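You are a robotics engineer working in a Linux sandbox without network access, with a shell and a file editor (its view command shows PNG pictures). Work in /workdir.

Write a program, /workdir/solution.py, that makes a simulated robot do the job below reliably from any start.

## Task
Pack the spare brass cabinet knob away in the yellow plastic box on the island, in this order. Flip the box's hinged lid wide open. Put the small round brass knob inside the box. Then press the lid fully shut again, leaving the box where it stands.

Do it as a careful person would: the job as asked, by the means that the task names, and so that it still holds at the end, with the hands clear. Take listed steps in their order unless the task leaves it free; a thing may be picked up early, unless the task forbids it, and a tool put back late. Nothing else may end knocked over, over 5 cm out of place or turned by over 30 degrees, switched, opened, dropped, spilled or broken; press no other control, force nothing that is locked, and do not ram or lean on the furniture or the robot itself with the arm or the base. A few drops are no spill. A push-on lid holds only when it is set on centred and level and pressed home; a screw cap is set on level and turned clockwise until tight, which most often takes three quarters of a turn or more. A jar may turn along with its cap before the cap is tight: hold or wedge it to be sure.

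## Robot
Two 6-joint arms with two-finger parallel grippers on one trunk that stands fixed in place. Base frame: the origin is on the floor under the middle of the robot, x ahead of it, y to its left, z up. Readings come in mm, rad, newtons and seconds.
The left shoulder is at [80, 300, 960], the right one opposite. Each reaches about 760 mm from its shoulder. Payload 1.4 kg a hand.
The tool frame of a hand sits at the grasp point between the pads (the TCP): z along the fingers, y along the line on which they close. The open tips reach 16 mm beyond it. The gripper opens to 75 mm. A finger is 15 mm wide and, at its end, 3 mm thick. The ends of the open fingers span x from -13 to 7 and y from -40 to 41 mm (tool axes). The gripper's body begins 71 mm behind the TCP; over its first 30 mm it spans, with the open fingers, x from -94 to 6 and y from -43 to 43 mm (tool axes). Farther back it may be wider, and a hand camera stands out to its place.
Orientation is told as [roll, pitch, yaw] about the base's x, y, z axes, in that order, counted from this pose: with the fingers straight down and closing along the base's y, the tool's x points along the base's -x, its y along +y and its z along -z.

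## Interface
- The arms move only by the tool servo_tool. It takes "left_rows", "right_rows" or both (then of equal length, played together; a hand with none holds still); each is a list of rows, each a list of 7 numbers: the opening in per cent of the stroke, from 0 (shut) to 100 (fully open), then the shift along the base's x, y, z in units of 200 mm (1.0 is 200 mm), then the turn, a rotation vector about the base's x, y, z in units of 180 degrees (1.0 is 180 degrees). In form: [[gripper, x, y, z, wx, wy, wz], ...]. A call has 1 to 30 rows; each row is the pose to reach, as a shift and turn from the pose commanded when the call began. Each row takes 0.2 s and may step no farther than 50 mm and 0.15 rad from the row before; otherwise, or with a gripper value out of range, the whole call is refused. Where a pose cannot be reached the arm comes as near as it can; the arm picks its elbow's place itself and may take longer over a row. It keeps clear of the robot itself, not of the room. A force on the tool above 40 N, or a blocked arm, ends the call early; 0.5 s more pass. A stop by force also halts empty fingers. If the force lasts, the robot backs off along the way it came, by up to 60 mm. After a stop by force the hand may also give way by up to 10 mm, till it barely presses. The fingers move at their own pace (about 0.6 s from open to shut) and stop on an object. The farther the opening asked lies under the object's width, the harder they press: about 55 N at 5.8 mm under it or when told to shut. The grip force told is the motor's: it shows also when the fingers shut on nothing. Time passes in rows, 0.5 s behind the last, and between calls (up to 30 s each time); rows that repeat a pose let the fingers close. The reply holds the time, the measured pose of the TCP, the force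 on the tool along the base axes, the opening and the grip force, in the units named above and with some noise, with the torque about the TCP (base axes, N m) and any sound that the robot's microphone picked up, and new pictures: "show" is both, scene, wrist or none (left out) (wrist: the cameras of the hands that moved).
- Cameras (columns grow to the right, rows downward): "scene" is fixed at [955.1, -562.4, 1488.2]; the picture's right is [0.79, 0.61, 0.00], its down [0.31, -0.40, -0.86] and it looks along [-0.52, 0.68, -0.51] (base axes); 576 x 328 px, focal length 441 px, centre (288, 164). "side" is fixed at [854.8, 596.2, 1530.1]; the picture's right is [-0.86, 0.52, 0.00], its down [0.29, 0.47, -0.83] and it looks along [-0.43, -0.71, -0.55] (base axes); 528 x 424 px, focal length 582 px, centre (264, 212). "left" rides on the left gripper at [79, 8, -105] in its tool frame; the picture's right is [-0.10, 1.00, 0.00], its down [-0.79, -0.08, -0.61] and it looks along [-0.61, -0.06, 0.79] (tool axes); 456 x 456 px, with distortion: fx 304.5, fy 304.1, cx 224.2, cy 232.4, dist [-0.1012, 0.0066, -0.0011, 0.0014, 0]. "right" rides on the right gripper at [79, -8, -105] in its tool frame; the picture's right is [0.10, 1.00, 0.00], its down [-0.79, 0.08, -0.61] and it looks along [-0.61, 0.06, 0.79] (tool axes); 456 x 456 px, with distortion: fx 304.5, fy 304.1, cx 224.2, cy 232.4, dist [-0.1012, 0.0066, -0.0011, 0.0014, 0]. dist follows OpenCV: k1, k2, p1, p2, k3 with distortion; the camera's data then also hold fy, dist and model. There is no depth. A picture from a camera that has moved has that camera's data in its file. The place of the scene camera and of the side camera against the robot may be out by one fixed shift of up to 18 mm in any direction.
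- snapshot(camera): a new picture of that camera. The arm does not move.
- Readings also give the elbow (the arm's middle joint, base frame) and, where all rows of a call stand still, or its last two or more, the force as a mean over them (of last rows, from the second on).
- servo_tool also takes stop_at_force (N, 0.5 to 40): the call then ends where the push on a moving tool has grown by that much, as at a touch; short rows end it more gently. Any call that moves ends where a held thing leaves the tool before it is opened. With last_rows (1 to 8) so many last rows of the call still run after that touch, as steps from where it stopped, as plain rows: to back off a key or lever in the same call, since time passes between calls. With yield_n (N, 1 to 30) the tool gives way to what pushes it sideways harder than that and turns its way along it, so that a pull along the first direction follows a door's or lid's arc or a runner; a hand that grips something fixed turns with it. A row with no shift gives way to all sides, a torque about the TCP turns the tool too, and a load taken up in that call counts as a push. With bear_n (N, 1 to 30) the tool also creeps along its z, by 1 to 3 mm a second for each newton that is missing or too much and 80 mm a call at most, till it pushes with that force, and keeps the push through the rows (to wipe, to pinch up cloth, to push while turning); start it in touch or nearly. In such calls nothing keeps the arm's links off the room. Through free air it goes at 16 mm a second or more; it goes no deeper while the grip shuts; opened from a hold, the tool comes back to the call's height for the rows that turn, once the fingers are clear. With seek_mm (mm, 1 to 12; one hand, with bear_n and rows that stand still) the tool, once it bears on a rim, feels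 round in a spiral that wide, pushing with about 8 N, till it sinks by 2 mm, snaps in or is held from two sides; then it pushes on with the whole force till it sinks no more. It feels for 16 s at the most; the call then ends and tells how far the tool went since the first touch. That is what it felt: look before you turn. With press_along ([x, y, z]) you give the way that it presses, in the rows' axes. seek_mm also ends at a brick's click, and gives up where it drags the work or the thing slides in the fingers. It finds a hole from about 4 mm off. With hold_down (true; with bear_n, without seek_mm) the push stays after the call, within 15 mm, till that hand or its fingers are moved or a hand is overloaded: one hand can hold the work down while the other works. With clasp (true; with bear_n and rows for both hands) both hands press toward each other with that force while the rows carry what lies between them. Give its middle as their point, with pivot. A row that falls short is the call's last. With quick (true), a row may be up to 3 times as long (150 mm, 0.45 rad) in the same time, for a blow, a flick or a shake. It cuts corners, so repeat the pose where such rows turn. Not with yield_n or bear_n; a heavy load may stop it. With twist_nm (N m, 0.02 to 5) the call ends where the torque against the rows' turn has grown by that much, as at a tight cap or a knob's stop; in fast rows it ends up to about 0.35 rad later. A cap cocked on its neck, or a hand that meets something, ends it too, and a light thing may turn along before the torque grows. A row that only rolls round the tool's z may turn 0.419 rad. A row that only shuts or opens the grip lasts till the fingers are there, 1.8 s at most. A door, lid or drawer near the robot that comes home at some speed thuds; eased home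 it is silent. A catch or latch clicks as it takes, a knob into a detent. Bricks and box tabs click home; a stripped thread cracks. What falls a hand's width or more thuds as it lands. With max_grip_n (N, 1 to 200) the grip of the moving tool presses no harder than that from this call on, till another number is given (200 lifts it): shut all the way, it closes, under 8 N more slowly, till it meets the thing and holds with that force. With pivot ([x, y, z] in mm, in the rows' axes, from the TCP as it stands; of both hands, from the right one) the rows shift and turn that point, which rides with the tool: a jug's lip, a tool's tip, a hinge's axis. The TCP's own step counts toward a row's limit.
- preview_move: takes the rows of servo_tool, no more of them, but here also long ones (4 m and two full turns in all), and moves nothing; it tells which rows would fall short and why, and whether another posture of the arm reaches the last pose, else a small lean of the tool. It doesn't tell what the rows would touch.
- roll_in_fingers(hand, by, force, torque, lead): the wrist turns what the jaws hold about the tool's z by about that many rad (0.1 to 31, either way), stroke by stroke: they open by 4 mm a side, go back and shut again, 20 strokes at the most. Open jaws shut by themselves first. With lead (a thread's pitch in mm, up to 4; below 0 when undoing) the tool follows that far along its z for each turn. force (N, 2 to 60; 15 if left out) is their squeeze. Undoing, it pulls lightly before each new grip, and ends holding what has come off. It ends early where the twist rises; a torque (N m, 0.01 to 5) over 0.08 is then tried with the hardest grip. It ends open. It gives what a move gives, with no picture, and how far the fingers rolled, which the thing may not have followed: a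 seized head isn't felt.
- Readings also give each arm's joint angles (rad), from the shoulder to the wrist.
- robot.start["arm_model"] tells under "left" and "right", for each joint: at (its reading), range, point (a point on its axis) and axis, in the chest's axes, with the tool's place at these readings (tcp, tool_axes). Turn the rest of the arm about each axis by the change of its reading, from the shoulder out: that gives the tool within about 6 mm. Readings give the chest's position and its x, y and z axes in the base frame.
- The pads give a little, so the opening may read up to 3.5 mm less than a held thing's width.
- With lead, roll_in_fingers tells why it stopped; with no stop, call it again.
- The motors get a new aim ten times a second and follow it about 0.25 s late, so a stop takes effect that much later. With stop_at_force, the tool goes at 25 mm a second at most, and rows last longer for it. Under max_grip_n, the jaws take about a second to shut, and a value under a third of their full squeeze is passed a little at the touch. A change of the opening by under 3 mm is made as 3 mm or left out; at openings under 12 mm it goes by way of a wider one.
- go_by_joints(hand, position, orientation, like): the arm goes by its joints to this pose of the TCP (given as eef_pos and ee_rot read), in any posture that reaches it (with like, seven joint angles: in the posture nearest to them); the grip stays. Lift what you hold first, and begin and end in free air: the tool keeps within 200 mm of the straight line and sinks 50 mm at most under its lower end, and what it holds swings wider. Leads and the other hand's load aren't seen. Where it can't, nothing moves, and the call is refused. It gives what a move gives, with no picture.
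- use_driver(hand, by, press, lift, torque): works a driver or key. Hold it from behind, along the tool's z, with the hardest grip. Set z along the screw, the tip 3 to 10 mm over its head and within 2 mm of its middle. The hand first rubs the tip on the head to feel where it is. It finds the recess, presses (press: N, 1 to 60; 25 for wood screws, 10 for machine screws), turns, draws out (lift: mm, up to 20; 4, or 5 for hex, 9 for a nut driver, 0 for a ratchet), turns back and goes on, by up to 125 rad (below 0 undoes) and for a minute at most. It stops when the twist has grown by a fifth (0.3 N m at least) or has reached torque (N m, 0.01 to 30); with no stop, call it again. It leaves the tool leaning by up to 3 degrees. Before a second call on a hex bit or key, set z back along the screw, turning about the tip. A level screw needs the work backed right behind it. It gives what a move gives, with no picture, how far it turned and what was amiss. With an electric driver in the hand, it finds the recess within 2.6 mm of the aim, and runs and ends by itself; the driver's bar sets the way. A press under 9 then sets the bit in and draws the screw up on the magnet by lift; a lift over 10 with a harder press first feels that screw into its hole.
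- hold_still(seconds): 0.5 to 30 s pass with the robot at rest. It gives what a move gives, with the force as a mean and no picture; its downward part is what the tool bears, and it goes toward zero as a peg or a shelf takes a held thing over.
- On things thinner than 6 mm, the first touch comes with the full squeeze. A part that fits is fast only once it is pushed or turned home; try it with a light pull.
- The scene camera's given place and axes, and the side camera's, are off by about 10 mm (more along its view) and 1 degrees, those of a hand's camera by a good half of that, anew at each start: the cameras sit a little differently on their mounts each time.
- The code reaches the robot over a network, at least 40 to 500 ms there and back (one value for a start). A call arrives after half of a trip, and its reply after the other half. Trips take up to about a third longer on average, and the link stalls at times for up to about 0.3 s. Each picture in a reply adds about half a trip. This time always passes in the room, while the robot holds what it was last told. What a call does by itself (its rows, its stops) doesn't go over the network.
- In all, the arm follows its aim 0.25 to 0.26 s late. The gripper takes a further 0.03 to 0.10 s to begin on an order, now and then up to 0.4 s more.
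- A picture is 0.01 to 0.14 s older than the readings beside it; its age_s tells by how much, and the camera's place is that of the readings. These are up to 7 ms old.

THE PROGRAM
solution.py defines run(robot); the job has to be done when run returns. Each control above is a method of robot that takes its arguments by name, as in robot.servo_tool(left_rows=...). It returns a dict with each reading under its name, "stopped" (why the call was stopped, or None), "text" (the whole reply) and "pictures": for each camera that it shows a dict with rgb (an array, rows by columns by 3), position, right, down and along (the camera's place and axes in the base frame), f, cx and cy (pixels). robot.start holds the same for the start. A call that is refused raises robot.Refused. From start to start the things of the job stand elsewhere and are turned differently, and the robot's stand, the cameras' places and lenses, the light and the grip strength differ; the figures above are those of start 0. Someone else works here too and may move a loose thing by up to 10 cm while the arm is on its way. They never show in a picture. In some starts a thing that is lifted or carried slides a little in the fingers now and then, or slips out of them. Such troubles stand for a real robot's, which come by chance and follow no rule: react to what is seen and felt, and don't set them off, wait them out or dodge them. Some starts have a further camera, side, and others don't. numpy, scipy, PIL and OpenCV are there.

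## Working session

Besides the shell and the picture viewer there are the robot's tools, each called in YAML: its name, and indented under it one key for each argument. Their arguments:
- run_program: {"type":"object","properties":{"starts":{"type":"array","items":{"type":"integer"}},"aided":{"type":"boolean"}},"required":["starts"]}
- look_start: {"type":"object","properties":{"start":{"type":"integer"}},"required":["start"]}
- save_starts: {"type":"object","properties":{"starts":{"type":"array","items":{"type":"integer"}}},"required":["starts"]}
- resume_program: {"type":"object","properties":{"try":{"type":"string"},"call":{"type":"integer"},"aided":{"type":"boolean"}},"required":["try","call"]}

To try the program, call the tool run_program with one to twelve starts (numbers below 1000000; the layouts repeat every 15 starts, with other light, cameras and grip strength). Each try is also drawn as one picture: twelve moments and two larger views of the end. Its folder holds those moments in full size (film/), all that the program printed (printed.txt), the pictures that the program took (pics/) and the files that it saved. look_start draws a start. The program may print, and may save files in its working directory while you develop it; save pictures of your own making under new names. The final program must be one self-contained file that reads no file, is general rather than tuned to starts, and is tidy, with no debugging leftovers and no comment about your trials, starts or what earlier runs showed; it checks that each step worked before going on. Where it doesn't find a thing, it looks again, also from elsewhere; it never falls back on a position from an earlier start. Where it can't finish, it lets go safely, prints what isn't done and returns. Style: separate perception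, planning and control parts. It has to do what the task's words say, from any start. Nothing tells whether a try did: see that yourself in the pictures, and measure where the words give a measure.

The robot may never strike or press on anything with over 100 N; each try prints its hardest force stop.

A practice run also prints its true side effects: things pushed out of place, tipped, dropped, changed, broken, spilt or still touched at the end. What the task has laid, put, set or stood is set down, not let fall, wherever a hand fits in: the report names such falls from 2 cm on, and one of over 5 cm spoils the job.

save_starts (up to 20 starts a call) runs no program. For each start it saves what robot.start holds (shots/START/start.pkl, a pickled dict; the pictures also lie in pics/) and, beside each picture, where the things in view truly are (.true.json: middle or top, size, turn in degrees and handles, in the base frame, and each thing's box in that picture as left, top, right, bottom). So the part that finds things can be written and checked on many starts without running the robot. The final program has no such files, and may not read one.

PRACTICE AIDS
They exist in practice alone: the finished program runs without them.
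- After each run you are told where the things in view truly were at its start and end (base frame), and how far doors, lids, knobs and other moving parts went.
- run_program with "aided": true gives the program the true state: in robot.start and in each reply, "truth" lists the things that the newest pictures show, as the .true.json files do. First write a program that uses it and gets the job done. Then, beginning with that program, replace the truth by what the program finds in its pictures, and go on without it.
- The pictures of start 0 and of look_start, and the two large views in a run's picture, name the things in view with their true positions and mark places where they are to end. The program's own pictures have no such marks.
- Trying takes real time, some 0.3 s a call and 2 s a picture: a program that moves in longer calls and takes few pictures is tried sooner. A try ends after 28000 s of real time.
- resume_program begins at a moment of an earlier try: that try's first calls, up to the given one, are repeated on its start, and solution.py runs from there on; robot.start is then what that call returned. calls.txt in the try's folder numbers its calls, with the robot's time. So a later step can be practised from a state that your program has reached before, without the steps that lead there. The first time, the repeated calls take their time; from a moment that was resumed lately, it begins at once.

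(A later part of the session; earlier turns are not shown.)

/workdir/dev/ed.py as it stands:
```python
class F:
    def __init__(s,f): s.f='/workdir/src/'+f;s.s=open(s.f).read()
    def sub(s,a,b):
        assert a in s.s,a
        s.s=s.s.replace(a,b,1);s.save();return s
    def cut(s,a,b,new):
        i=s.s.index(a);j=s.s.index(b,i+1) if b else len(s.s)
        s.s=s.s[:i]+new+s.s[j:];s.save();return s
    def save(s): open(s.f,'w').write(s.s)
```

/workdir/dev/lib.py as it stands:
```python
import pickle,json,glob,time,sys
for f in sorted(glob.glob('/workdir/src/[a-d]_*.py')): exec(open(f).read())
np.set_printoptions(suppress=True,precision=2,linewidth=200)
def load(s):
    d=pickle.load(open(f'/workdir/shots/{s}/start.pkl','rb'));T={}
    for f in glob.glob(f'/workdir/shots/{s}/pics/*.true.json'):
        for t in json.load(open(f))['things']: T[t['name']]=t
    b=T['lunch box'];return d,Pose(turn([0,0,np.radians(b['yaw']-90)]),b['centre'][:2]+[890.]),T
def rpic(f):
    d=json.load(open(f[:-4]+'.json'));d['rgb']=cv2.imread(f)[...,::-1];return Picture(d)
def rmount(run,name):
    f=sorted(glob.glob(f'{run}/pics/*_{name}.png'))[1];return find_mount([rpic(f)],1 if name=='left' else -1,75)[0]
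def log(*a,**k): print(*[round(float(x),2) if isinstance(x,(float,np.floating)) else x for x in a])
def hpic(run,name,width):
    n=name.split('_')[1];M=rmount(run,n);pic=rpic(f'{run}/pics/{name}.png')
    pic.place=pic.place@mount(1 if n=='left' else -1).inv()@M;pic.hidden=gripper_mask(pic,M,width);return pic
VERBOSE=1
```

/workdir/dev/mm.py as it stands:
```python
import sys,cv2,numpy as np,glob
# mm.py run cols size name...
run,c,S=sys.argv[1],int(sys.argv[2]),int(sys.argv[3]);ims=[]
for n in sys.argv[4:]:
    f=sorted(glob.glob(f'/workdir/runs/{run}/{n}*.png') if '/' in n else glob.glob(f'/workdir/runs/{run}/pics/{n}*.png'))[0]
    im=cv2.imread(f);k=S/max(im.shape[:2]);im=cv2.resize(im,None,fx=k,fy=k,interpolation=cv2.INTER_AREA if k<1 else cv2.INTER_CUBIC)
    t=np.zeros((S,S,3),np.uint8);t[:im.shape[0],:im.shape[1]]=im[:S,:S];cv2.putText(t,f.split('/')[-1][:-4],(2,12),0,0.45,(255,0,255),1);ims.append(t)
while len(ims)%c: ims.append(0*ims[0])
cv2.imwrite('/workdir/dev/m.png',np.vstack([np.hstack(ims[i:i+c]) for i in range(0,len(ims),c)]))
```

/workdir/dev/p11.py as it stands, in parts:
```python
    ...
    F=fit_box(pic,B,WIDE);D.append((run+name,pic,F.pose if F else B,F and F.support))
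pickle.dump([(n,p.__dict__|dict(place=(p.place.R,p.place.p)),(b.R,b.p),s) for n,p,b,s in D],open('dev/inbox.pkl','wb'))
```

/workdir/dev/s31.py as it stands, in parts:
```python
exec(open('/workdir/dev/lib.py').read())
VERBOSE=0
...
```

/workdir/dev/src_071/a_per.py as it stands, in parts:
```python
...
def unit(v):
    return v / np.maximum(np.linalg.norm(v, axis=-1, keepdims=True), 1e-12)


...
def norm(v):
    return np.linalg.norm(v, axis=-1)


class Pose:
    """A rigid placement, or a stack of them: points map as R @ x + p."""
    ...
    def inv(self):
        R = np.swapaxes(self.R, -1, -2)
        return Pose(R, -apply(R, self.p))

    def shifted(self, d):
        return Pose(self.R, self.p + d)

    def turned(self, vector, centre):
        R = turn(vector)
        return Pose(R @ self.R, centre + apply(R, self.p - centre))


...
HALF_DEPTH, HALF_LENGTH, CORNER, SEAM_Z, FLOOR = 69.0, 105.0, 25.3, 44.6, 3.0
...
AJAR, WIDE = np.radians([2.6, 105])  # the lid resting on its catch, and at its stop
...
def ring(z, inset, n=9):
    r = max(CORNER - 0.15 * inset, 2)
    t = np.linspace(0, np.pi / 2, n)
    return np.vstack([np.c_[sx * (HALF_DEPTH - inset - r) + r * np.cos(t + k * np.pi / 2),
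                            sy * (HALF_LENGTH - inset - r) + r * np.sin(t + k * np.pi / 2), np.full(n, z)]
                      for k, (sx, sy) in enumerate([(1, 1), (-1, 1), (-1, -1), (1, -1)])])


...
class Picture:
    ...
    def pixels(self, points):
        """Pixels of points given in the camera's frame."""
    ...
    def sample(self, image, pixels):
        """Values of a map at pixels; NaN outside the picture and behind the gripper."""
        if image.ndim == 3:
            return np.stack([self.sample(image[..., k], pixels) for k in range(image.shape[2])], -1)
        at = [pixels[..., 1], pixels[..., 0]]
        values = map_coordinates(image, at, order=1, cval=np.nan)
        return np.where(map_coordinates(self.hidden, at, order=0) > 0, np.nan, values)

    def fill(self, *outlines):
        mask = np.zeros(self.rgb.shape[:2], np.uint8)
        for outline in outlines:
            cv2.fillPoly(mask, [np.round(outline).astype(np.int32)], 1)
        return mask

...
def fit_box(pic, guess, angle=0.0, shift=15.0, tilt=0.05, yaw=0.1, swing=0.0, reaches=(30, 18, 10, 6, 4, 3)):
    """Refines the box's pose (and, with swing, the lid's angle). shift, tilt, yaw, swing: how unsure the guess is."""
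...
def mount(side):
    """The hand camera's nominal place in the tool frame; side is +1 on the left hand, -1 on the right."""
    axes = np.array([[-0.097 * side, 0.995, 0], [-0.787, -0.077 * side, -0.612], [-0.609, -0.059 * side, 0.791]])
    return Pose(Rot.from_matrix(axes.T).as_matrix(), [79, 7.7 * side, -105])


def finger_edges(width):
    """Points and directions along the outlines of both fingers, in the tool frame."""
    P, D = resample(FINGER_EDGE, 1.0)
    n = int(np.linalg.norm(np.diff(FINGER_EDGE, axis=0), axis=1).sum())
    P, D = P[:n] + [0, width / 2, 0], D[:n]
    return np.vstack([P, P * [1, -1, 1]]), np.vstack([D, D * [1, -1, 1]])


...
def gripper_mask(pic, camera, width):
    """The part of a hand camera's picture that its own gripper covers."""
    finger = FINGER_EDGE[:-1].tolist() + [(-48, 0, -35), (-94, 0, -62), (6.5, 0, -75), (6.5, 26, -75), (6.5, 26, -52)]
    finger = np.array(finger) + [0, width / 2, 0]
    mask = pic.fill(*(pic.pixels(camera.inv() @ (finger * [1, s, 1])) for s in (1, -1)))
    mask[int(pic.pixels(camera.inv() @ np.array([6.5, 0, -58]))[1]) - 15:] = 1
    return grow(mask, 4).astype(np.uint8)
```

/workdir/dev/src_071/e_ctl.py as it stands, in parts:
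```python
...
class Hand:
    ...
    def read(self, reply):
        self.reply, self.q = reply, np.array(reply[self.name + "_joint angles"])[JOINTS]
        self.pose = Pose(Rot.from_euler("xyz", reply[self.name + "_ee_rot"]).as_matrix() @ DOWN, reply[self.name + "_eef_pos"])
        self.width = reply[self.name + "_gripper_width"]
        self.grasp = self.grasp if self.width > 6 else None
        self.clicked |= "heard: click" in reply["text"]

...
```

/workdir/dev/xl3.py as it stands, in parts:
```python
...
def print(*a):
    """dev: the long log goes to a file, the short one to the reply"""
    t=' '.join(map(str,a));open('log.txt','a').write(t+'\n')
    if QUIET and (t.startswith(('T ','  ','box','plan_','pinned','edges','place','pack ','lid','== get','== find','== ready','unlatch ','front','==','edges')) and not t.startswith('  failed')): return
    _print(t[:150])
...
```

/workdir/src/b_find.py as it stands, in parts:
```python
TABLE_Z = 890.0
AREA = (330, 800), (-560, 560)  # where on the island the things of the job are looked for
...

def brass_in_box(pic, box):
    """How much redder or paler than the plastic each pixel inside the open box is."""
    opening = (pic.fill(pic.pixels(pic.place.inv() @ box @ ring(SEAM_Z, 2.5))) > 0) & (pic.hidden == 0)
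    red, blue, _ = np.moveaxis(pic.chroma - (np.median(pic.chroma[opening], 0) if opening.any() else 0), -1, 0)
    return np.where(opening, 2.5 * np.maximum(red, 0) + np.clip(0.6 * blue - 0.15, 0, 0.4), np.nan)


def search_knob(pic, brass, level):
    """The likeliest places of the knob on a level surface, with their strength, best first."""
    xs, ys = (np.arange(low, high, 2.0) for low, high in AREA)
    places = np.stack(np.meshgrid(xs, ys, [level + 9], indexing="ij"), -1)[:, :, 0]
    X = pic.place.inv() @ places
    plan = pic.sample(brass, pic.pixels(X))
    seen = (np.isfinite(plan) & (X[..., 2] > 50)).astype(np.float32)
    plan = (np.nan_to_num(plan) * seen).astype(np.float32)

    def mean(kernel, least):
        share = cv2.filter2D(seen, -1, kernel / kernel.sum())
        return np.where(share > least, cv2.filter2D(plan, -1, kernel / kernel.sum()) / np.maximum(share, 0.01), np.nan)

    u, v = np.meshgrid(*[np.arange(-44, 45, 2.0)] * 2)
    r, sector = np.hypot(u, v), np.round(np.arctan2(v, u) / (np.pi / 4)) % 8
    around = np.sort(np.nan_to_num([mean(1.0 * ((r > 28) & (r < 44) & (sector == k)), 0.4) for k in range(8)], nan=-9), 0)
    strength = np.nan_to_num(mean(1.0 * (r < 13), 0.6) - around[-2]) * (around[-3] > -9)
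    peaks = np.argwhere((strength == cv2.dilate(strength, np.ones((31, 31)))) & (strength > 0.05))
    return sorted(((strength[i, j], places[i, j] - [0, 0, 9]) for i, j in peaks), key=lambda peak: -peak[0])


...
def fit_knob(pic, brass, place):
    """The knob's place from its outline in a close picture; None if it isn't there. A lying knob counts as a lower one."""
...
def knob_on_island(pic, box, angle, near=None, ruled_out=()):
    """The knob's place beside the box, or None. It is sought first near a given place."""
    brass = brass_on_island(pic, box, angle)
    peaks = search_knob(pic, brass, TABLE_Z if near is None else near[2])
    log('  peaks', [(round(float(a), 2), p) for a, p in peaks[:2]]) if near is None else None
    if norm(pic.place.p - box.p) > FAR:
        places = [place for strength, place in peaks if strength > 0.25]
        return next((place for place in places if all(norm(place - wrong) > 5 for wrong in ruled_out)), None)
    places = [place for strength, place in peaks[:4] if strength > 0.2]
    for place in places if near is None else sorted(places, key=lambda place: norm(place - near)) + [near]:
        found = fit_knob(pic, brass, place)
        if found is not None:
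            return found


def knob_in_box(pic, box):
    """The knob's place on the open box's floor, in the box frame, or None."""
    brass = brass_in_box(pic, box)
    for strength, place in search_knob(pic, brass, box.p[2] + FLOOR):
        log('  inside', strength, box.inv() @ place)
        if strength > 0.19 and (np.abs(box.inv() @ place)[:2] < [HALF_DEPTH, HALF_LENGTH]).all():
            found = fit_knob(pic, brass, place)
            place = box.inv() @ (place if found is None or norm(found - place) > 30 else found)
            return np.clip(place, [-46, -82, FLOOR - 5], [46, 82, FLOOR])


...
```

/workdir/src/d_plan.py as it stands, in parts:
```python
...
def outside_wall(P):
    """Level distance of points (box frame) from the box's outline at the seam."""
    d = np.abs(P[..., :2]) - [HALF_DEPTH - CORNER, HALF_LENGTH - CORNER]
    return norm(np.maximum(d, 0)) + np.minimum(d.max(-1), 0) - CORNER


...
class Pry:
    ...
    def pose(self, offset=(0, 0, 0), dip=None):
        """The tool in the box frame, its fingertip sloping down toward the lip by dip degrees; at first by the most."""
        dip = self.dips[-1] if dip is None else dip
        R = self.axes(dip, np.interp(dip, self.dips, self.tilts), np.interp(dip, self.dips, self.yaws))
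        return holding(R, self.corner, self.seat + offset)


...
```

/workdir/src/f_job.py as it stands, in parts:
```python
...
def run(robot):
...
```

```bash
cd /workdir && for s in 65 69 70 74 72 73; do echo "--- $s"; grep "knob [0-9]" runs/073_start$s/trace.txt | sed -E 's/^([0-9.]+ [lr] n[0-9]+).*knob ([0-9,-]+ t[0-9]+).*/\1 \2/' | tail -n +2 | tr '\n' ';'; echo; grep -E "^(  grip|  inside|  down)" runs/073_start$s/log.txt | cut -c1-34 | tr '\n' ';'; echo; done; ls runs/073_start73; python3 dev/mm.py 073_start71 4 340 168_left 171_right 161_scene 162_side
```

```text
--- 65
158.5 r n6 532,-194,959 t0;164.7 r n20 570,30,907 t0;206.3 r n6 570,29,951 t0;210.9 r n14 532,13,952 t4;213.5 r n6 526,11,927 t4;214.8 r n3 525,12,929 t4;216.1 r n3 528,14,935 t3;218.9 r n4 528,13,908 t2;220.7 r n4 527,13,907 t0;
  grip 16.3  |box 0,4,1 -3d lid 10;  inside 0.33 [-38.1  19.9   3.4];  grip 16.3  |box 1,4,1 -3d lid 10;  down 16.3  |box 1,4,1 -3d lid 10;  inside 0.3 [-0.6  1.3  3.1];
--- 69
163.8 r n6 435,-201,959 t1;168.9 r n16 569,67,913 t47;171.3 r n8 570,66,913 t42;213.7 r n5 571,74,913 t42;215.6 r n6 569,72,968 t41;218.7 r n7 540,35,964 t37;221.4 r n6 546,37,938 t39;222.8 r n3 548,40,936 t39;225.4 r n3 547,39,935 t39;227.0 r n4 547,39,913 t39;228.8 r n4 556,49,907 t0;328.2 l n7 566,7,907 t0;332.4 l n17 569,-2,907 t0;
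  grip 16.3  |box 7,5,1 0d lid 105;  inside 0.26 [-44.4   4.7   2.3];  grip 16.1  |box 12,9,1 -1d lid 1;  down 16.1  |box 12,9,1 -1d lid 1;  inside 0.28 [-55.7 -10.8   4.9];
--- 70
189.5 l n5 486,-78,904 t1;191.2 l n6 484,-76,958 t2;198.7 l n27 493,49,907 t1;232.0 l n5 498,48,908 t3;233.8 l n6 497,49,964 t2;239.6 l n18 520,75,960 t10;241.9 l n6 520,78,932 t9;243.1 l n3 525,78,937 t11;244.3 l n3 522,78,939 t10;245.4 l n3 525,77,941 t11;246.8 l n4 524,78,909 t10;248.8 l n4 526,79,907 t0;
  grip 16.5  |box -2,0,1 -1d lid 1;  inside 0.28 [45.4 25.4  3. ];  grip 15.9  |box -2,0,1 0d lid 10;  down 15.9  |box -2,0,1 0d lid 10;  inside 0.21 [-7.8  8.3  2.9];
--- 74
179.1 l n5 487,-18,903 t1;181.0 l n6 486,-18,961 t1;186.8 l n15 465,226,907 t109;189.0 l n8 428,212,907 t109;
  grip 16.0  |box -3,-2,1 2d lid 1;  inside 0.36 [ 39.8 -63.8   4. ];
--- 72
161.4 r n6 452,-316,964 t0;168.7 r n23 512,-45,907 t0;214.6 r n5 510,-43,907 t1;216.7 r n6 507,-45,907 t0;259.0 r n5 505,-42,907 t2;261.6 r n6 479,-37,907 t0;305.8 r n5 477,-36,907 t0;307.8 r n6 476,-36,963 t1;313.8 r n19 487,-79,949 t4;317.0 r n7 487,-76,933 t4;318.4 r n3 488,-75,931 t3;319.8 r n3 487,-75,933 t3;321.2 r n3 490,-74,937 t3;322.9 r n4 491,-74,908 t3;324.7 r n4 491,-74,907 t0;
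  grip 16.4  |box 0,4,1 0d lid 105;  inside 0.29 [-31.    2.7   1.9];  grip 16.1  |box 0,4,1 0d lid 105;  inside 0.31 [-32.8  -2.2   2.4];  grip 16.1  |box 0,4,1 0d lid 105;  inside 0.37 [-45.8 -28.9   4. ];  grip 16.1  |box 0,4,1 0d lid 105;  down 16.1  |box 0,4,1 0d lid 105;  inside 0.31 [-20.7   2.    1.8];
--- 73
203.3 r n6 651,-91,960 t1;210.7 r n28 604,65,907 t109;252.5 l n5 607,69,907 t109;254.7 l n6 607,69,964 t108;257.5 l n4 591,80,960 t107;260.7 l n6 593,82,933 t107;262.2 l n3 596,83,938 t107;263.9 l n4 592,86,908 t107;265.8 l n4 582,94,907 t109;
  grip 16.0  |box 3,-1,1 0d lid 10;  inside 0.19 [-19.5   7.9   3.4];  grip 32.8  |box 3,-1,1 0d lid 10;  down 32.8  |box 3,-1,1 0d lid 10;  inside 0.29 [ 8.3 -5.9  2.9];
calls.txt
film
film.png
log.txt
pics
printed.txt
solution.py
trace.txt
```

View /workdir/dev/m.png

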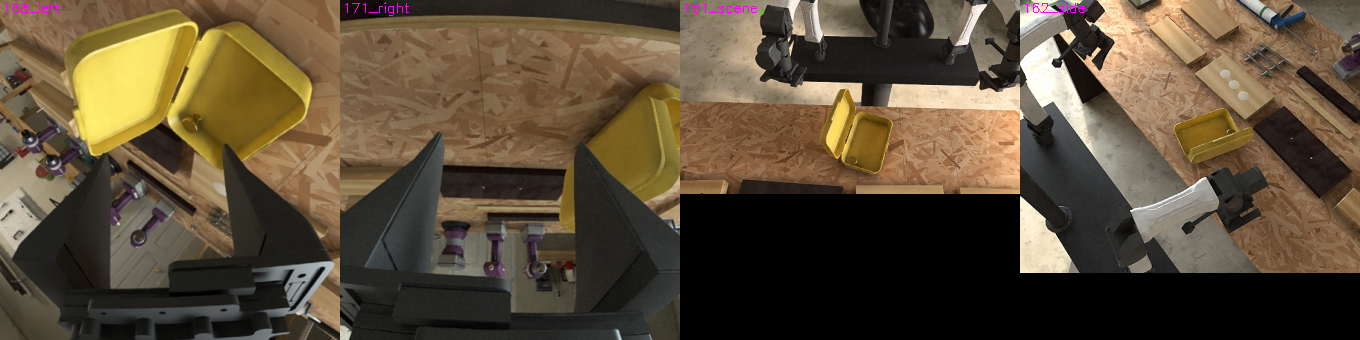

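```bash
cd /workdir && cat > dev/s32.py <<'E'
exec(open('/workdir/dev/lib.py').read())
VERBOSE=0
import os,re
from multiprocessing import Pool
def one(run):
    s=int(run.split('start')[1]);d,b0,T=load(s%15);out=[]
    M={n:rmount(run,n) for n in ('left','right')}
    ts=[float(l.split()[1]) for l in open(run+'/calls.txt') if 'snapshot' in l]
    fs=[f for f in sorted(glob.glob(run+'/pics/*.png')) if not f.split('/')[-1].startswith('000')]
    if len(ts)!=len(fs): return []
    ev=[];k=None
    for l in open(run+'/trace.txt'):
        m=re.search(r'\|box (\S+),(\S+),\S+ (\S+)d',l);kk=re.search(r'knob (\S+),(\S+),(\S+) t(\d+)',l);lid=re.search(r'lid (\S+)',l)
        if kk: k=np.array(kk.groups(),float)
        if m and lid: ev.append((float(l.split()[0]),np.array(m.groups(),float),k,float(lid[1])))
    for t,f in list(zip(ts,fs))[:75]:
        n=f[:-4].split('_')[-1]
        e=[e for e in ev if e[0]<=t+0.05]
        if n not in M or not e or e[-1][3]<100 or e[-1][2] is None or e[-1][2][2]>915: continue
        _,m,k,_=e[-1];b=b0.turned([0,0,np.radians(m[2])],b0.p).shifted([m[0],m[1],0])
        pic=rpic(f);pic.place=pic.place@mount(1 if n=='left' else -1).inv()@M[n]
        eye=pic.place.p-b.p
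        if norm(eye)>420 or unit(eye)[2]<0.5: continue
        best=None
        for w in (75,48,35):
            P,D=finger_edges(w);px=pic.pixels(M[n].inv()@P);g=np.hypot(*np.gradient(pic.light))
            v=np.nanmean(pic.sample(g,px))
            if best is None or v>best[0]: best=v,w
        pic.hidden=gripper_mask(pic,M[n],best[1])
        fit=fit_box(pic,b,WIDE)
        if not fit or fit.support<0.6: continue
        kb=b.inv()@k[:3];ins=outside_wall(kb)<0
        out.append((f[5:],dict(rgb=pic.rgb,place=(pic.place.R,pic.place.p),hidden=pic.hidden),(fit.pose.R,fit.pose.p),kb if ins else None,k[3]))
    return out
runs=sorted(glob.glob('runs/07[123]*'))
with Pool(2) as p: R=sum(p.map(one,runs),[])
pickle.dump(R,open('dev/inbox.pkl','wb'));print(len(R),sum(r[3] is not None for r in R))
E
time python3 dev/s32.py
cat > dev/s33.py <<'E'
exec(open('/workdir/dev/lib.py').read())
R=pickle.load(open('dev/inbox.pkl','rb'));ims=[];keep=[]
for f,d,b,kb,t in R:
    pic=rpic('runs/'+f);pic.place=Pose(*d['place']);b=Pose(*b)
    if kb is None: continue
    X=pic.place.inv()@b@kb;c=pic.pixels(X);r=int(42*300/X[2])
    im=cv2.getRectSubPix(pic.rgb[...,::-1].copy(),(2*r,2*r),tuple(float(v) for v in c));im=cv2.resize(im,(100,100));cv2.putText(im,f[2:3]+f[9:12]+f.split('/')[-1][:3],(0,10),0,0.35,(255,0,0));ims.append(im)
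while len(ims)%12: ims.append(ims[0]*0)
cv2.imwrite('dev/m.png',np.vstack([np.hstack(ims[i:i+12]) for i in range(0,len(ims),12)]))
E
python3 dev/s33.py
```

```text
144 73
real	0m59.824s
user	1m41.939s
sys	0m9.750s
```

View /workdir/dev/m.png

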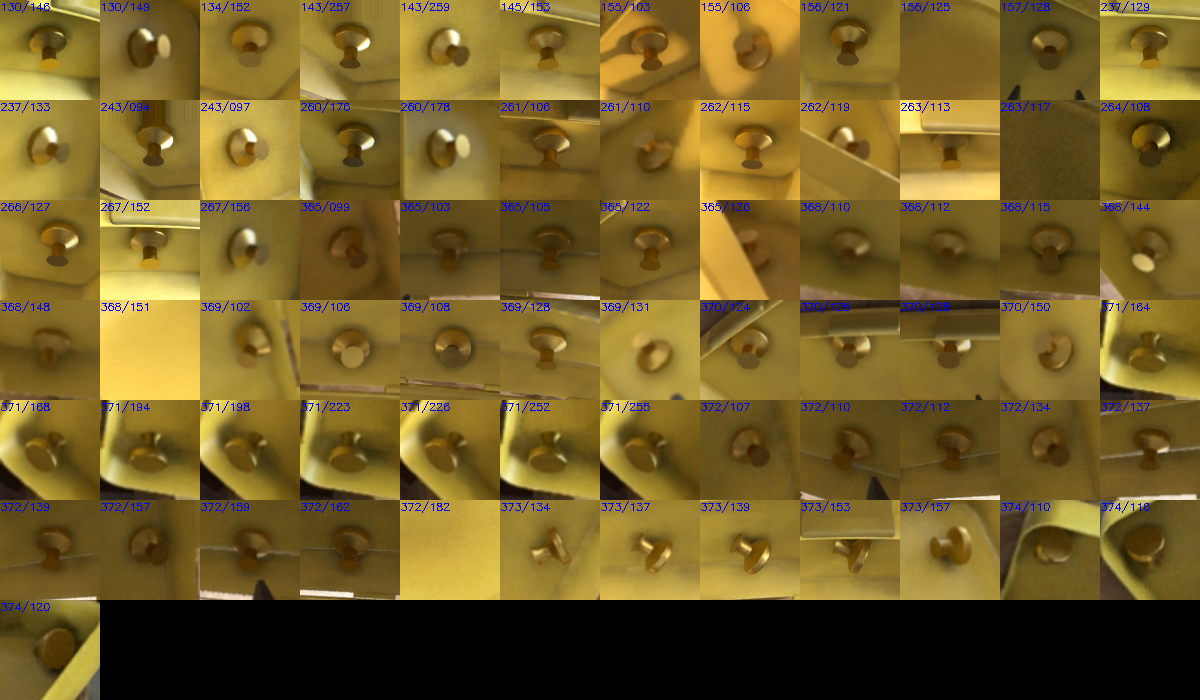

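```bash
cd /workdir && cat > dev/s34.py <<'E'
exec(open('/workdir/dev/lib.py').read())
from multiprocessing import Pool
R=pickle.load(open('dev/inbox.pkl','rb'))
skip=('56/pics/125','63/pics/117','68/pics/151','72/pics/182','65/pics/126','62/pics/119')
def measure(pic,box,kc,kt,cap,kr):
    opening=(pic.fill(pic.pixels(pic.place.inv()@box@ring(SEAM_Z,2.5)))>0)&(pic.hidden==0)
    size=int(kr*pic.f[0]/norm(pic.place.p-box.p))|1
    smooth=cv2.medianBlur(np.ascontiguousarray(pic.rgb),size).astype(np.float32)+6
    r,g,b=np.moveaxis(np.log((pic.colour+6)/smooth),-1,0)
    return np.where(opening,kc*np.maximum(r-g,0)+np.minimum(kt*np.abs(g),cap),np.nan)
V=[None,(2.5,0,1,60),(2.5,.7,.3,60),(2.5,1,.3,50),(2,1,.4,60),(3,.7,.3,70),'mix']
def one(r):
    f,d,b,kb,t=r
    if any(s in f for s in skip): return None
    pic=rpic('runs/'+f);pic.place=Pose(*d['place']);pic.hidden=d['hidden'];b=Pose(*b);o=[]
    for v in V:
        br=brass_in_box(pic,b) if v is None else brass_in_box(pic,b)+measure(pic,b,0,.7,.3,60) if v=='mix' else measure(pic,b,*v)
        pk=[(s,b.inv()@p) for s,p in search_knob(pic,br,b.p[2]+FLOOR)]
        pk=[(s,p) for s,p in pk if (np.abs(p[:2])<[HALF_DEPTH,HALF_LENGTH]).all()]
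        good=[s for s,p in pk if kb is not None and norm((p-kb)[:2])<32];bad=[s for s,p in pk if kb is None or norm((p-kb)[:2])>=32]
        o.append((max(good,default=0) if kb is not None else np.nan,max(bad,default=0)))
    return o
with Pool(2) as p: O=p.map(one,R)
F=[r[0] for r,o in zip(R,O) if o];O=np.array([o for o in O if o])
for k,v in enumerate(V):
    g=np.sort(O[:,k,0]);g=g[np.isfinite(g)];print(v,'pos',g[:14].round(2),'med %.2f'%np.median(g),'neg',np.sort(O[:,k,1])[::-1][:7].round(2))
k=2;print([F[i][3:] for i in np.argsort(-O[:,k,1])[:4]],[F[i][3:] for i in np.argsort(O[:,k,0])[:6]])
E
time python3 dev/s34.py
```

```text
None pos [0.   0.   0.   0.   0.   0.   0.   0.   0.09 0.1  0.1  0.11 0.15 0.16] med 0.26 neg [0.34 0.28 0.23 0.2  0.2  0.2  0.16]
(2.5, 0, 1, 60) pos [0.   0.   0.   0.   0.   0.   0.   0.   0.   0.   0.14 0.17 0.19 0.19] med 0.26 neg [0.34 0.34 0.27 0.26 0.24 0.19 0.14]
(2.5, 0.7, 0.3, 60) pos [0.   0.   0.   0.   0.18 0.2  0.2  0.21 0.22 0.24 0.24 0.25 0.29 0.29] med 0.39 neg [0.54 0.53 0.44 0.39 0.33 0.31 0.29]
(2.5, 1, 0.3, 50) pos [0.   0.   0.   0.   0.   0.16 0.17 0.17 0.18 0.19 0.19 0.22 0.23 0.24] med 0.37 neg [0.55 0.53 0.48 0.37 0.37 0.35 0.31]
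(2, 1, 0.4, 60) pos [0.   0.   0.   0.18 0.2  0.2  0.2  0.21 0.24 0.25 0.26 0.29 0.29 0.3 ] med 0.39 neg [0.55 0.54 0.46 0.4  0.35 0.35 0.35]
(3, 0.7, 0.3, 70) pos [0.   0.   0.   0.2  0.22 0.22 0.22 0.24 0.25 0.27 0.27 0.3  0.34 0.34] med 0.47 neg [0.61 0.51 0.47 0.41 0.37 0.33 0.3 ]
mix pos [0.   0.   0.   0.   0.14 0.14 0.15 0.16 0.16 0.17 0.19 0.28 0.31 0.31] med 0.42 neg [0.54 0.45 0.43 0.33 0.32 0.26 0.26]
['_start72/pics/112_right.png', '_start72/pics/139_right.png', '_start69/pics/128_right.png', '_start74/pics/089_left.png'] ['_start72/pics/112_right.png', '_start72/pics/139_right.png', '_start72/pics/162_right.png', '_start69/pics/128_right.png', '_start71/pics/255_left.png', '_start71/pics/168_left.png']
real	1m22.151s
user	2m39.526s
sys	0m1.561s
```

```bash
cd /workdir && cat > dev/s35.py <<'E'
exec(open('/workdir/dev/s34.py').read().split("V=[None")[0])
ims=[]
for f,d,b,kb,t in R:
    if any(s in f for s in ('71/pics/168','71/pics/164','3_start74/pics/089','74/pics/110','74/pics/116')):
        pic=rpic('runs/'+f);pic.place=Pose(*d['place']);pic.hidden=d['hidden'];b=Pose(*b)
        br=measure(pic,b,3,.7,.3,70);c=pic.pixels(pic.place.inv()@b@np.array([0,0,25.]))
        a=cv2.getRectSubPix(pic.rgb[...,::-1].copy(),(300,260),tuple(float(v) for v in c));m=cv2.getRectSubPix(np.clip(np.nan_to_num(br*400+40),0,255).astype(np.uint8),(300,260),tuple(float(v) for v in c))
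        ims.append(np.vstack([a,cv2.cvtColor(m,cv2.COLOR_GRAY2BGR)]))
cv2.imwrite('dev/m.png',cv2.resize(np.hstack(ims),None,fx=.8,fy=.8))
E
python3 dev/s35.py
```

```text
(no output)
```

View /workdir/dev/m.png

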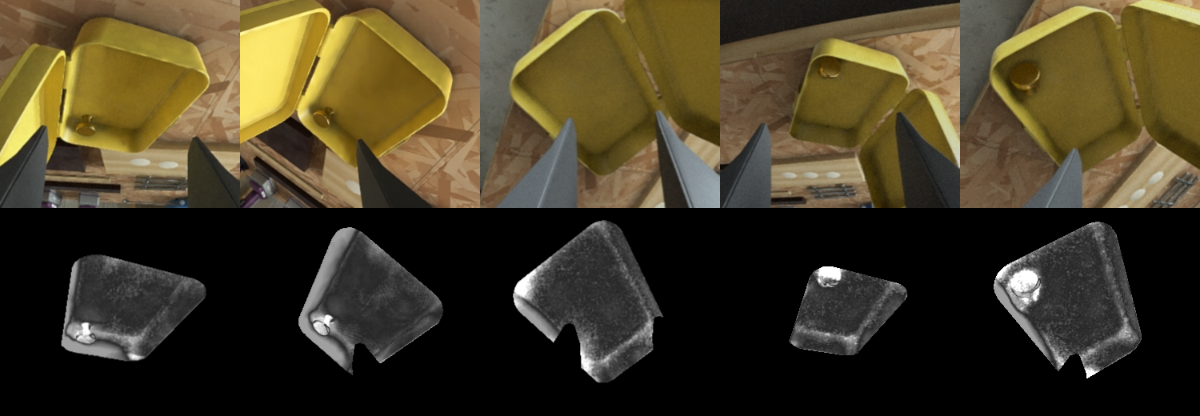

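```bash
cd /workdir && cat > dev/s36.py <<'E'
exec(open('/workdir/dev/lib.py').read())
from multiprocessing import Pool
R=pickle.load(open('dev/inbox.pkl','rb'))
skip=('56/pics/125','63/pics/117','68/pics/151','72/pics/182','65/pics/126','62/pics/119')
def measure(pic,box,kc,kt,cap,sg,inset):
    opening=(pic.fill(pic.pixels(pic.place.inv()@box@ring(SEAM_Z,inset)))>0)&(pic.hidden==0)
    red,blue,light=np.moveaxis(pic.chroma-np.median(pic.chroma[opening],0),-1,0)
    s=sg*pic.f[0]/norm(pic.place.p-box.p)
    fine=np.abs(light-gaussian_filter(light*opening,s)/np.maximum(gaussian_filter(1.0*opening,s),1e-3))
    return np.where(opening,kc*np.maximum(red,0)+np.clip(.6*blue-.15,0,.4)+np.minimum(kt*fine,cap),np.nan)
V=[None,(2.5,2,.3,3,4),(2.5,3,.4,2,4),(2.5,1.5,.3,5,4),(1.5,3,.4,3,4),(2.5,3,.4,3,5)]
def one(r):
    f,d,b,kb,t=r
    if any(s in f for s in skip): return None
    pic=rpic('runs/'+f);pic.place=Pose(*d['place']);pic.hidden=d['hidden'];b=Pose(*b);o=[]
    for v in V:
        br=brass_in_box(pic,b) if v is None else measure(pic,b,*v)
        pk=[(s,b.inv()@p) for s,p in search_knob(pic,br,b.p[2]+FLOOR)]
        pk=[(s,p) for s,p in pk if (np.abs(p[:2])<[HALF_DEPTH+12,HALF_LENGTH+12]).all()]
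        eye=b.inv()@pic.place.p
        off=lambda p: norm(np.cross(unit(p+[0,0,9]-eye),kb-eye))
        good=[s for s,p in pk if kb is not None and off(p)<22];bad=[s for s,p in pk if kb is None or off(p)>=22]
        o.append((max(good,default=0) if kb is not None else np.nan,max(bad,default=0)))
    return o
with Pool(2) as p: O=p.map(one,R)
F=[r[0] for r,o in zip(R,O) if o];O=np.array([o for o in O if o])
for k,v in enumerate(V):
    g=np.sort(O[:,k,0]);g=g[np.isfinite(g)];print(v,'pos',g[:14].round(2),'med %.2f'%np.median(g),'neg',np.sort(O[:,k,1])[::-1][:7].round(2))
k=2;print([F[i][9:-8] for i in np.argsort(-O[:,k,1])[:4]],[F[i][9:-8] for i in np.argsort(O[:,k,0])[:8]])
E
time python3 dev/s36.py
```

```text
None pos [0.   0.   0.   0.   0.09 0.1  0.1  0.11 0.15 0.16 0.18 0.19 0.19 0.19] med 0.27 neg [0.25 0.23 0.22 0.22 0.22 0.2  0.2 ]
(2.5, 2, 0.3, 3, 4) pos [0.   0.   0.   0.   0.11 0.14 0.15 0.15 0.24 0.26 0.28 0.29 0.29 0.31] med 0.37 neg [0.26 0.25 0.25 0.24 0.24 0.23 0.22]
(2.5, 3, 0.4, 2, 4) pos [0.   0.   0.11 0.13 0.14 0.16 0.17 0.18 0.25 0.28 0.28 0.3  0.3  0.31] med 0.39 neg [0.31 0.3  0.25 0.24 0.23 0.23 0.23]
(2.5, 1.5, 0.3, 5, 4) pos [0.   0.   0.   0.   0.   0.12 0.13 0.14 0.24 0.26 0.28 0.3  0.31 0.31] med 0.38 neg [0.28 0.25 0.25 0.25 0.25 0.24 0.24]
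(1.5, 3, 0.4, 3, 4) pos [0.   0.   0.   0.   0.   0.12 0.14 0.14 0.22 0.24 0.25 0.25 0.25 0.26] med 0.32 neg [0.35 0.34 0.25 0.25 0.22 0.19 0.19]
(2.5, 3, 0.4, 3, 5) pos [0.   0.   0.   0.   0.12 0.16 0.17 0.18 0.28 0.29 0.31 0.32 0.33 0.36] med 0.42 neg [0.32 0.32 0.27 0.26 0.25 0.25 0.24]
['65/pics/069_r', '65/pics/065_r', '43/pics/066_r', '37/pics/135_r'] ['71/pics/252_r', '71/pics/164_r', '71/pics/223_r', '71/pics/194_r', '71/pics/226_', '71/pics/198_', '71/pics/255_', '71/pics/168_']
real	1m8.557s
user	2m13.033s
sys	0m1.527s
```

```bash
cd /workdir && cat > dev/s37.py <<'E'
exec(open('/workdir/dev/s36.py').read().split("V=[None")[0])
ims=[]
for f,d,b,kb,t in R:
    if any(s in f for s in ('71/pics/168','71/pics/164','65/pics/069_r','43/pics/066_r','37/pics/135_r')):
        pic=rpic('runs/'+f);pic.place=Pose(*d['place']);pic.hidden=d['hidden'];b=Pose(*b)
        br=measure(pic,b,2.5,2,.3,3,4);c=pic.pixels(pic.place.inv()@b@np.array([0,0,25.]))
        im=pic.rgb[...,::-1].copy()
        for s,p in search_knob(pic,br,b.p[2]+FLOOR)[:1]:
            cv2.circle(im,tuple(int(v) for v in pic.pixels(pic.place.inv()@(p+[0,0,9]))),14,(255,0,0));print(f[3:],round(s,2),b.inv()@p)
        a=cv2.getRectSubPix(im,(300,260),tuple(float(v) for v in c));m=cv2.getRectSubPix(np.clip(np.nan_to_num(br*400+40),0,255).astype(np.uint8),(300,260),tuple(float(v) for v in c))
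        ims.append(np.vstack([a,cv2.cvtColor(m,cv2.COLOR_GRAY2BGR)]))
cv2.imwrite('dev/m.png',cv2.resize(np.hstack(ims),None,fx=.8,fy=.8))
E
python3 dev/s37.py
```

```text
_start37/pics/135_right.png 0.24 [69.13 49.77  9.9 ]
_start43/pics/066_right.png 0.25 [71.37 34.93  6.64]
_start65/pics/069_right.png 0.32 [-123.74    2.24    6.8 ]
_start71/pics/164_right.png 0.22 [ -62.02 -153.26    0.62]
_start71/pics/168_left.png 0.15 [ -33.28 -100.17    0.33]
```

View /workdir/dev/m.png

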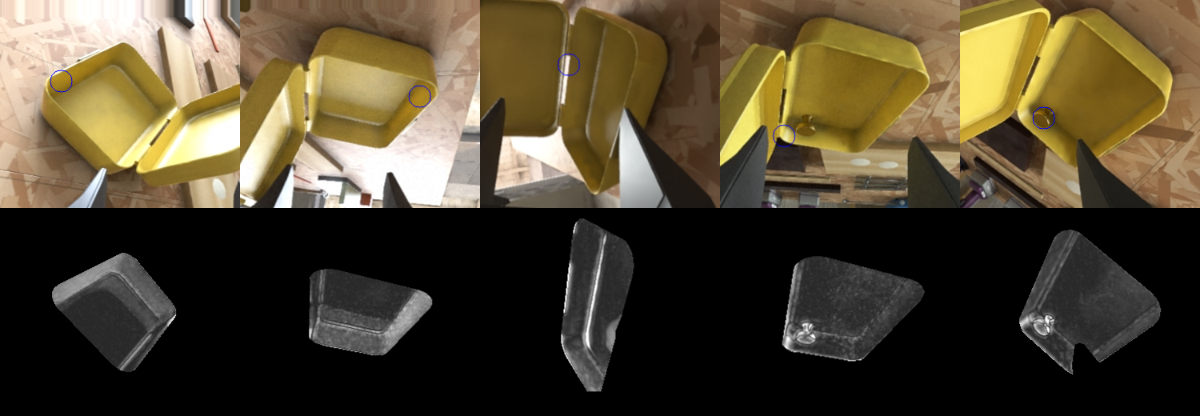

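```bash
cd /workdir && python3 - <<'E'
exec(open('dev/ed.py').read())
b=F('b_find.py')
b.sub('''def search_knob(pic, brass, level):
    """The likeliest places of the knob on a level surface, with their strength, best first."""
    xs, ys = (np.arange(low, high, 2.0) for low, high in AREA)
    places = np.stack(np.meshgrid(xs, ys, [level + 9], indexing="ij"), -1)[:, :, 0]
    X = pic.place.inv() @ places
''','''def search_knob(pic, brass, surface, area):
    """The likeliest places of the knob in an area of a surface's own frame, with their strength, best first."""
    xs, ys = (np.arange(low - 44, high + 44, 2.0) for low, high in area)
    places = surface @ np.stack(np.meshgrid(xs, ys, [9], indexing="ij"), -1)[:, :, 0]
    X = pic.place.inv() @ places
''')
b.sub('''    strength = np.nan_to_num(mean(1.0 * (r < 13), 0.6) - around[-2]) * (around[-3] > -9)
''','''    strength = np.nan_to_num(mean(1.0 * (r < 13), 0.6) - around[-2]) * (around[-3] > -9)
    strength, places = strength[22:-22, 22:-22], places[22:-22, 22:-22]
''')
b.sub('search_knob(pic, brass, TABLE_Z if near is None else near[2])','search_knob(pic, brass, Pose(p=(0, 0, TABLE_Z if near is None else near[2])), AREA)')
E
sed -i 's/search_knob(pic,br,b.p\[2\]+FLOOR)/search_knob(pic,br,b.shifted([0,0,FLOOR]),((-58,58),(-96,96)))/; s/^V=.*/V=[None,(2.5,2,.3,3,4),(2,3,.4,3,5),(1.5,3,.4,3,5),(1,3,.5,3,5),(1.5,4,.5,2,5),(1.5,2,.5,5,5)]/; s/^k=2;/k=3;/' dev/s36.py; time python3 dev/s36.py
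```

```text
None pos [0.06 0.07 0.08 0.09 0.09 0.09 0.1  0.1  0.15 0.16 0.18 0.19 0.19 0.19] med 0.26 neg [0.2  0.19 0.16 0.14 0.13 0.13 0.13]
(2.5, 2, 0.3, 3, 4) pos [0.1  0.11 0.12 0.12 0.13 0.15 0.15 0.16 0.23 0.24 0.3  0.3  0.3  0.31] med 0.38 neg [0.26 0.26 0.19 0.18 0.17 0.17 0.14]
(2, 3, 0.4, 3, 5) pos [0.08 0.12 0.13 0.13 0.13 0.14 0.15 0.16 0.24 0.26 0.28 0.28 0.29 0.29] med 0.38 neg [0.34 0.33 0.26 0.2  0.18 0.17 0.16]
(1.5, 3, 0.4, 3, 5) pos [0.07 0.1  0.11 0.12 0.12 0.13 0.13 0.14 0.21 0.22 0.23 0.25 0.25 0.25] med 0.33 neg [0.35 0.34 0.27 0.2  0.19 0.17 0.16]
(1, 3, 0.5, 3, 5) pos [0.07 0.1  0.11 0.12 0.13 0.13 0.14 0.14 0.2  0.2  0.21 0.21 0.22 0.23] med 0.31 neg [0.42 0.4  0.31 0.21 0.2  0.18 0.18]
(1.5, 4, 0.5, 2, 5) pos [0.08 0.1  0.12 0.14 0.14 0.14 0.15 0.18 0.22 0.23 0.24 0.24 0.25 0.26] med 0.33 neg [0.4  0.39 0.3  0.2  0.19 0.18 0.17]
(1.5, 2, 0.5, 5, 5) pos [0.08 0.12 0.13 0.13 0.14 0.14 0.15 0.16 0.22 0.22 0.25 0.26 0.27 0.28] med 0.36 neg [0.38 0.35 0.26 0.21 0.18 0.17 0.16]
['65/pics/069_r', '65/pics/065_r', '72/pics/137_r', '60/pics/141_r'] ['71/pics/164_r', '71/pics/252_r', '71/pics/198_', '71/pics/226_', '71/pics/194_r', '71/pics/223_r', '71/pics/255_', '71/pics/168_']
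real	0m19.618s
user	0m36.925s
sys	0m0.388s
```

```bash
cd /workdir && python3 - <<'E'
exec(open('dev/ed.py').read())
b=F('b_find.py')
b.cut('def brass_in_box(pic, box):','def search_knob','''def brass_in_box(pic, box):
    """How much redder or paler than the plastic each pixel inside the open box is, and how sharply it is shaded."""
    opening = (pic.fill(pic.pixels(pic.place.inv() @ box @ ring(SEAM_Z, 4))) > 0) & (pic.hidden == 0)
    red, blue, light = np.moveaxis(pic.chroma - (np.median(pic.chroma[opening], 0) if opening.any() else 0), -1, 0)
    blur = 3 * pic.f[0] / norm(pic.place.p - box.p)
    smooth = gaussian_filter(light * opening, blur) / np.maximum(gaussian_filter(1.0 * opening, blur), 1e-3)
    brass = 2.5 * np.maximum(red, 0) + np.clip(0.6 * blue - 0.15, 0, 0.4)
    return np.where(opening, brass, np.nan), np.minimum(2 * np.abs(light - smooth), 0.3)


''')
b.cut('    brass = brass_in_box(pic, box)\n','            found = fit_knob(pic, brass, place)\n            place = box','''    brass, shading = brass_in_box(pic, box)
    for strength, place in search_knob(pic, brass + shading, box.shifted([0, 0, FLOOR]), ((-58, 58), (-96, 96)))[:1]:
        log('  inside', strength, box.inv() @ place)
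        if strength > 0.21:
''')
E
cat > dev/s38.py <<'E'
exec(open('/workdir/dev/lib.py').read())
VERBOSE=0
def log(*a,**k): pass
R=pickle.load(open('dev/inbox.pkl','rb'));E=[];fp=0;miss=0
for f,d,b,kb,t in R:
    pic=rpic('runs/'+f);pic.place=Pose(*d['place']);pic.hidden=d['hidden'];b=Pose(*b)
    p=knob_in_box(pic,b)
    if kb is None: fp+=p is not None
    elif p is None: miss+=1
    else: E.append(norm((p-kb)[:2]))
print(fp,miss,np.sort(E).round())
E
python3 dev/s38.py; sed -n '/dev drop/,/== pack_knob/p' runs/073_start68/log.txt | grep -n fit; python3 dev/mm.py 073_start68 3 380 115_right 118_right 120_right 2>&1 | tail -1; ls runs/073_start68/pics/1[12]*.png | xargs -n1 basename | tr '\n' ' '
```

```text
2 12 [ 1.  1.  2.  2.  2.  2.  2.  2.  3.  3.  3.  3.  3.  4.  4.  4.  4.  4.  5.  5.  5.  5.  5.  5.  6.  6.  6.  6.  6.  6.  6.  6.  6.  7.  7.  7.  7.  7.  7.  8.  8.  8.  9.  9.  9.  9. 10. 10. 10.
 10. 11. 11. 12. 13. 14. 14. 15. 17. 18. 28. 29.]
12:  fit r 0.36 49 [-4.  14.6 -3. ] [-0.3 -0.6  0.9] 105.0
IndexError: list index out of range
110_right.png 112_right.png 115_right.png 125_right.png 127_right.png 
```

```bash
cd /workdir && grep -E "^3(1|2|3)[0-9]\." runs/073_start69/trace.txt | grep " l " | cut -c1-210; grep -h "  press" runs/07[23]*/log.txt | grep click | awk '{print $2}' | sort -n | uniq -c | tr '\n' ' '; for s in 072_start66 073_start69 073_start74 071_start45 071_start56; do grep -B3 "shut_lid: stopped" runs/$s/log.txt | cut -c1-75 | tr '\n' '|'; echo; done
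```

```text
311.9 l n28 cmd-pose [-0.1 -1.3 -2. ] goal-pose [ 1.4 -0.3  4.4] qc-q [ 3 10  0 -4  9 -3] F [ 1.9 -3.4  1.9] q [1.03, 0.51, 1.53, 0.64, 2.57, -1.64]  |box 10,10,1 -1d lid -0.0
320.1 l n30 cmd-pose [-1.1  0.2  8.3] qc-q [ -5 -10 -16   9 -12   3] F [-0.4  0.6 -3.2] q [0.34, 0.11, 1.38, 1.11, 1.3, -0.31]  |box 10,10,1 -1d lid -0.0
321.6 l n4 cmd-pose [-1.  -0.   5.1] goal-pose [ 0.8 -0.9 -2.1] qc-q [ -2 -11  -4  -2  -6   8] F [-2.3  0.1 -2.4] q [0.24, 0.1, 1.35, 1.13, 1.14, -0.18]  |box 10,10,1 -1d lid -0.0
326.0 l n12 cmd-pose [ 1.3 -2.3 -2.2] goal-pose [-1.   1.4 -1.8] qc-q [ 2  9 -3 -7  6  8] F [-4.4  4.6 -2. ] q [0.66, 0.6, 0.98, 0.88, 2.0, 0.47]  |box 10,10,1 -1d lid -0.0
328.2 l n7 cmd-pose [-0.8  0.6  5.1] goal-pose [-0.1  0.1  2.3] qc-q [  0 -13   7  -3   2   5] F [ 5.4 -5.   2.3] q [0.66, 0.58, 1.13, 0.75, 2.0, 0.47]  |box 10,10,1 -1d knob 566,7,907 t0 lid -0.0
332.4 l n17 cmd-pose [-0.2 -0.3  7.6] goal-pose [ 0.5 -0.8  4.8] qc-q [  2 -13   0  -3   6   3] F [-0.9  0.5 -2.2] q [0.66, 0.58, 1.14, 0.75, 2.0, 0.47]  |box 10,10,1 -1d knob 569,-2,907 t0 lid -0.0
333.9 l n4 cmd-pose [-0.1 -1.9 -4.5] goal-pose [ 0.2 -0.2 -2.2] qc-q [ 6  9  3 -3  8  2] F [-6.4  5.4 -4.6] q [0.66, 0.6, 0.98, 0.89, 2.0, 0.48]  |box 10,10,1 -1d lid -0.0
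      2 17       1 22 lid 0.0 None  |box 0,-2,1 1d lid 2.6|  press 12 [-2.3  0.7 -2.8]  |box 0,-2,1 1d lid 2.6|  press 17 [-4.3  2.  -2.6]  |box -1,-2,1 1d lid 2.6|shut_lid: stopped in row 9 (left hand): the force on the tool passed its li|
lid 0.0 3.06  |box 12,9,1 -1d lid 2.6|  press 12 [ 4.9 -2.8  0. ]  |box 11,9,1 -1d lid 2.6|  press 17 [ 4.6 -1.1  1.2]  |box 11,9,1 -1d lid 2.6|shut_lid: stopped in row 9 (left hand): the force on the tool passed its li|
  press 17 [-0.8 -0.4 -1.7]  |box -3,-2,1 1d lid 2.6|  press 22 [ 5.5 -0.4  3.3]  |box -3,-2,1 1d lid 2.6|  press 27 [ 2.5 -1.1  0.9]  |box -3,-2,1 1d lid 2.6|shut_lid: stopped in row 10 (left hand): the force on the tool passed its l|
plan_pressing left r 0.97 room 0.53 spare 39 clear 14 low 82 tilt 43 z [-|lid 0.0 4.68  |box 6,-5,1 0d lid 2.6|  press 12 [-4.1  1.  -2.7]  |box 6,-5,1 0d lid 2.5|shut_lid: stopped in row 10 (left hand): the force on the tool passed its l|
plan_pressing right r 1.08 room 0.49 spare 35 clear 14 low 85 tilt 42 z [ |lid 0.0 None  |box -4,-8,1 3d lid 2.6|  press 12 [-4.8 -1.5 -2.7]  |box -4,-8,1 3d lid 2.6|shut_lid: stopped in row 10 (right hand): the force on the tool passed its |
```

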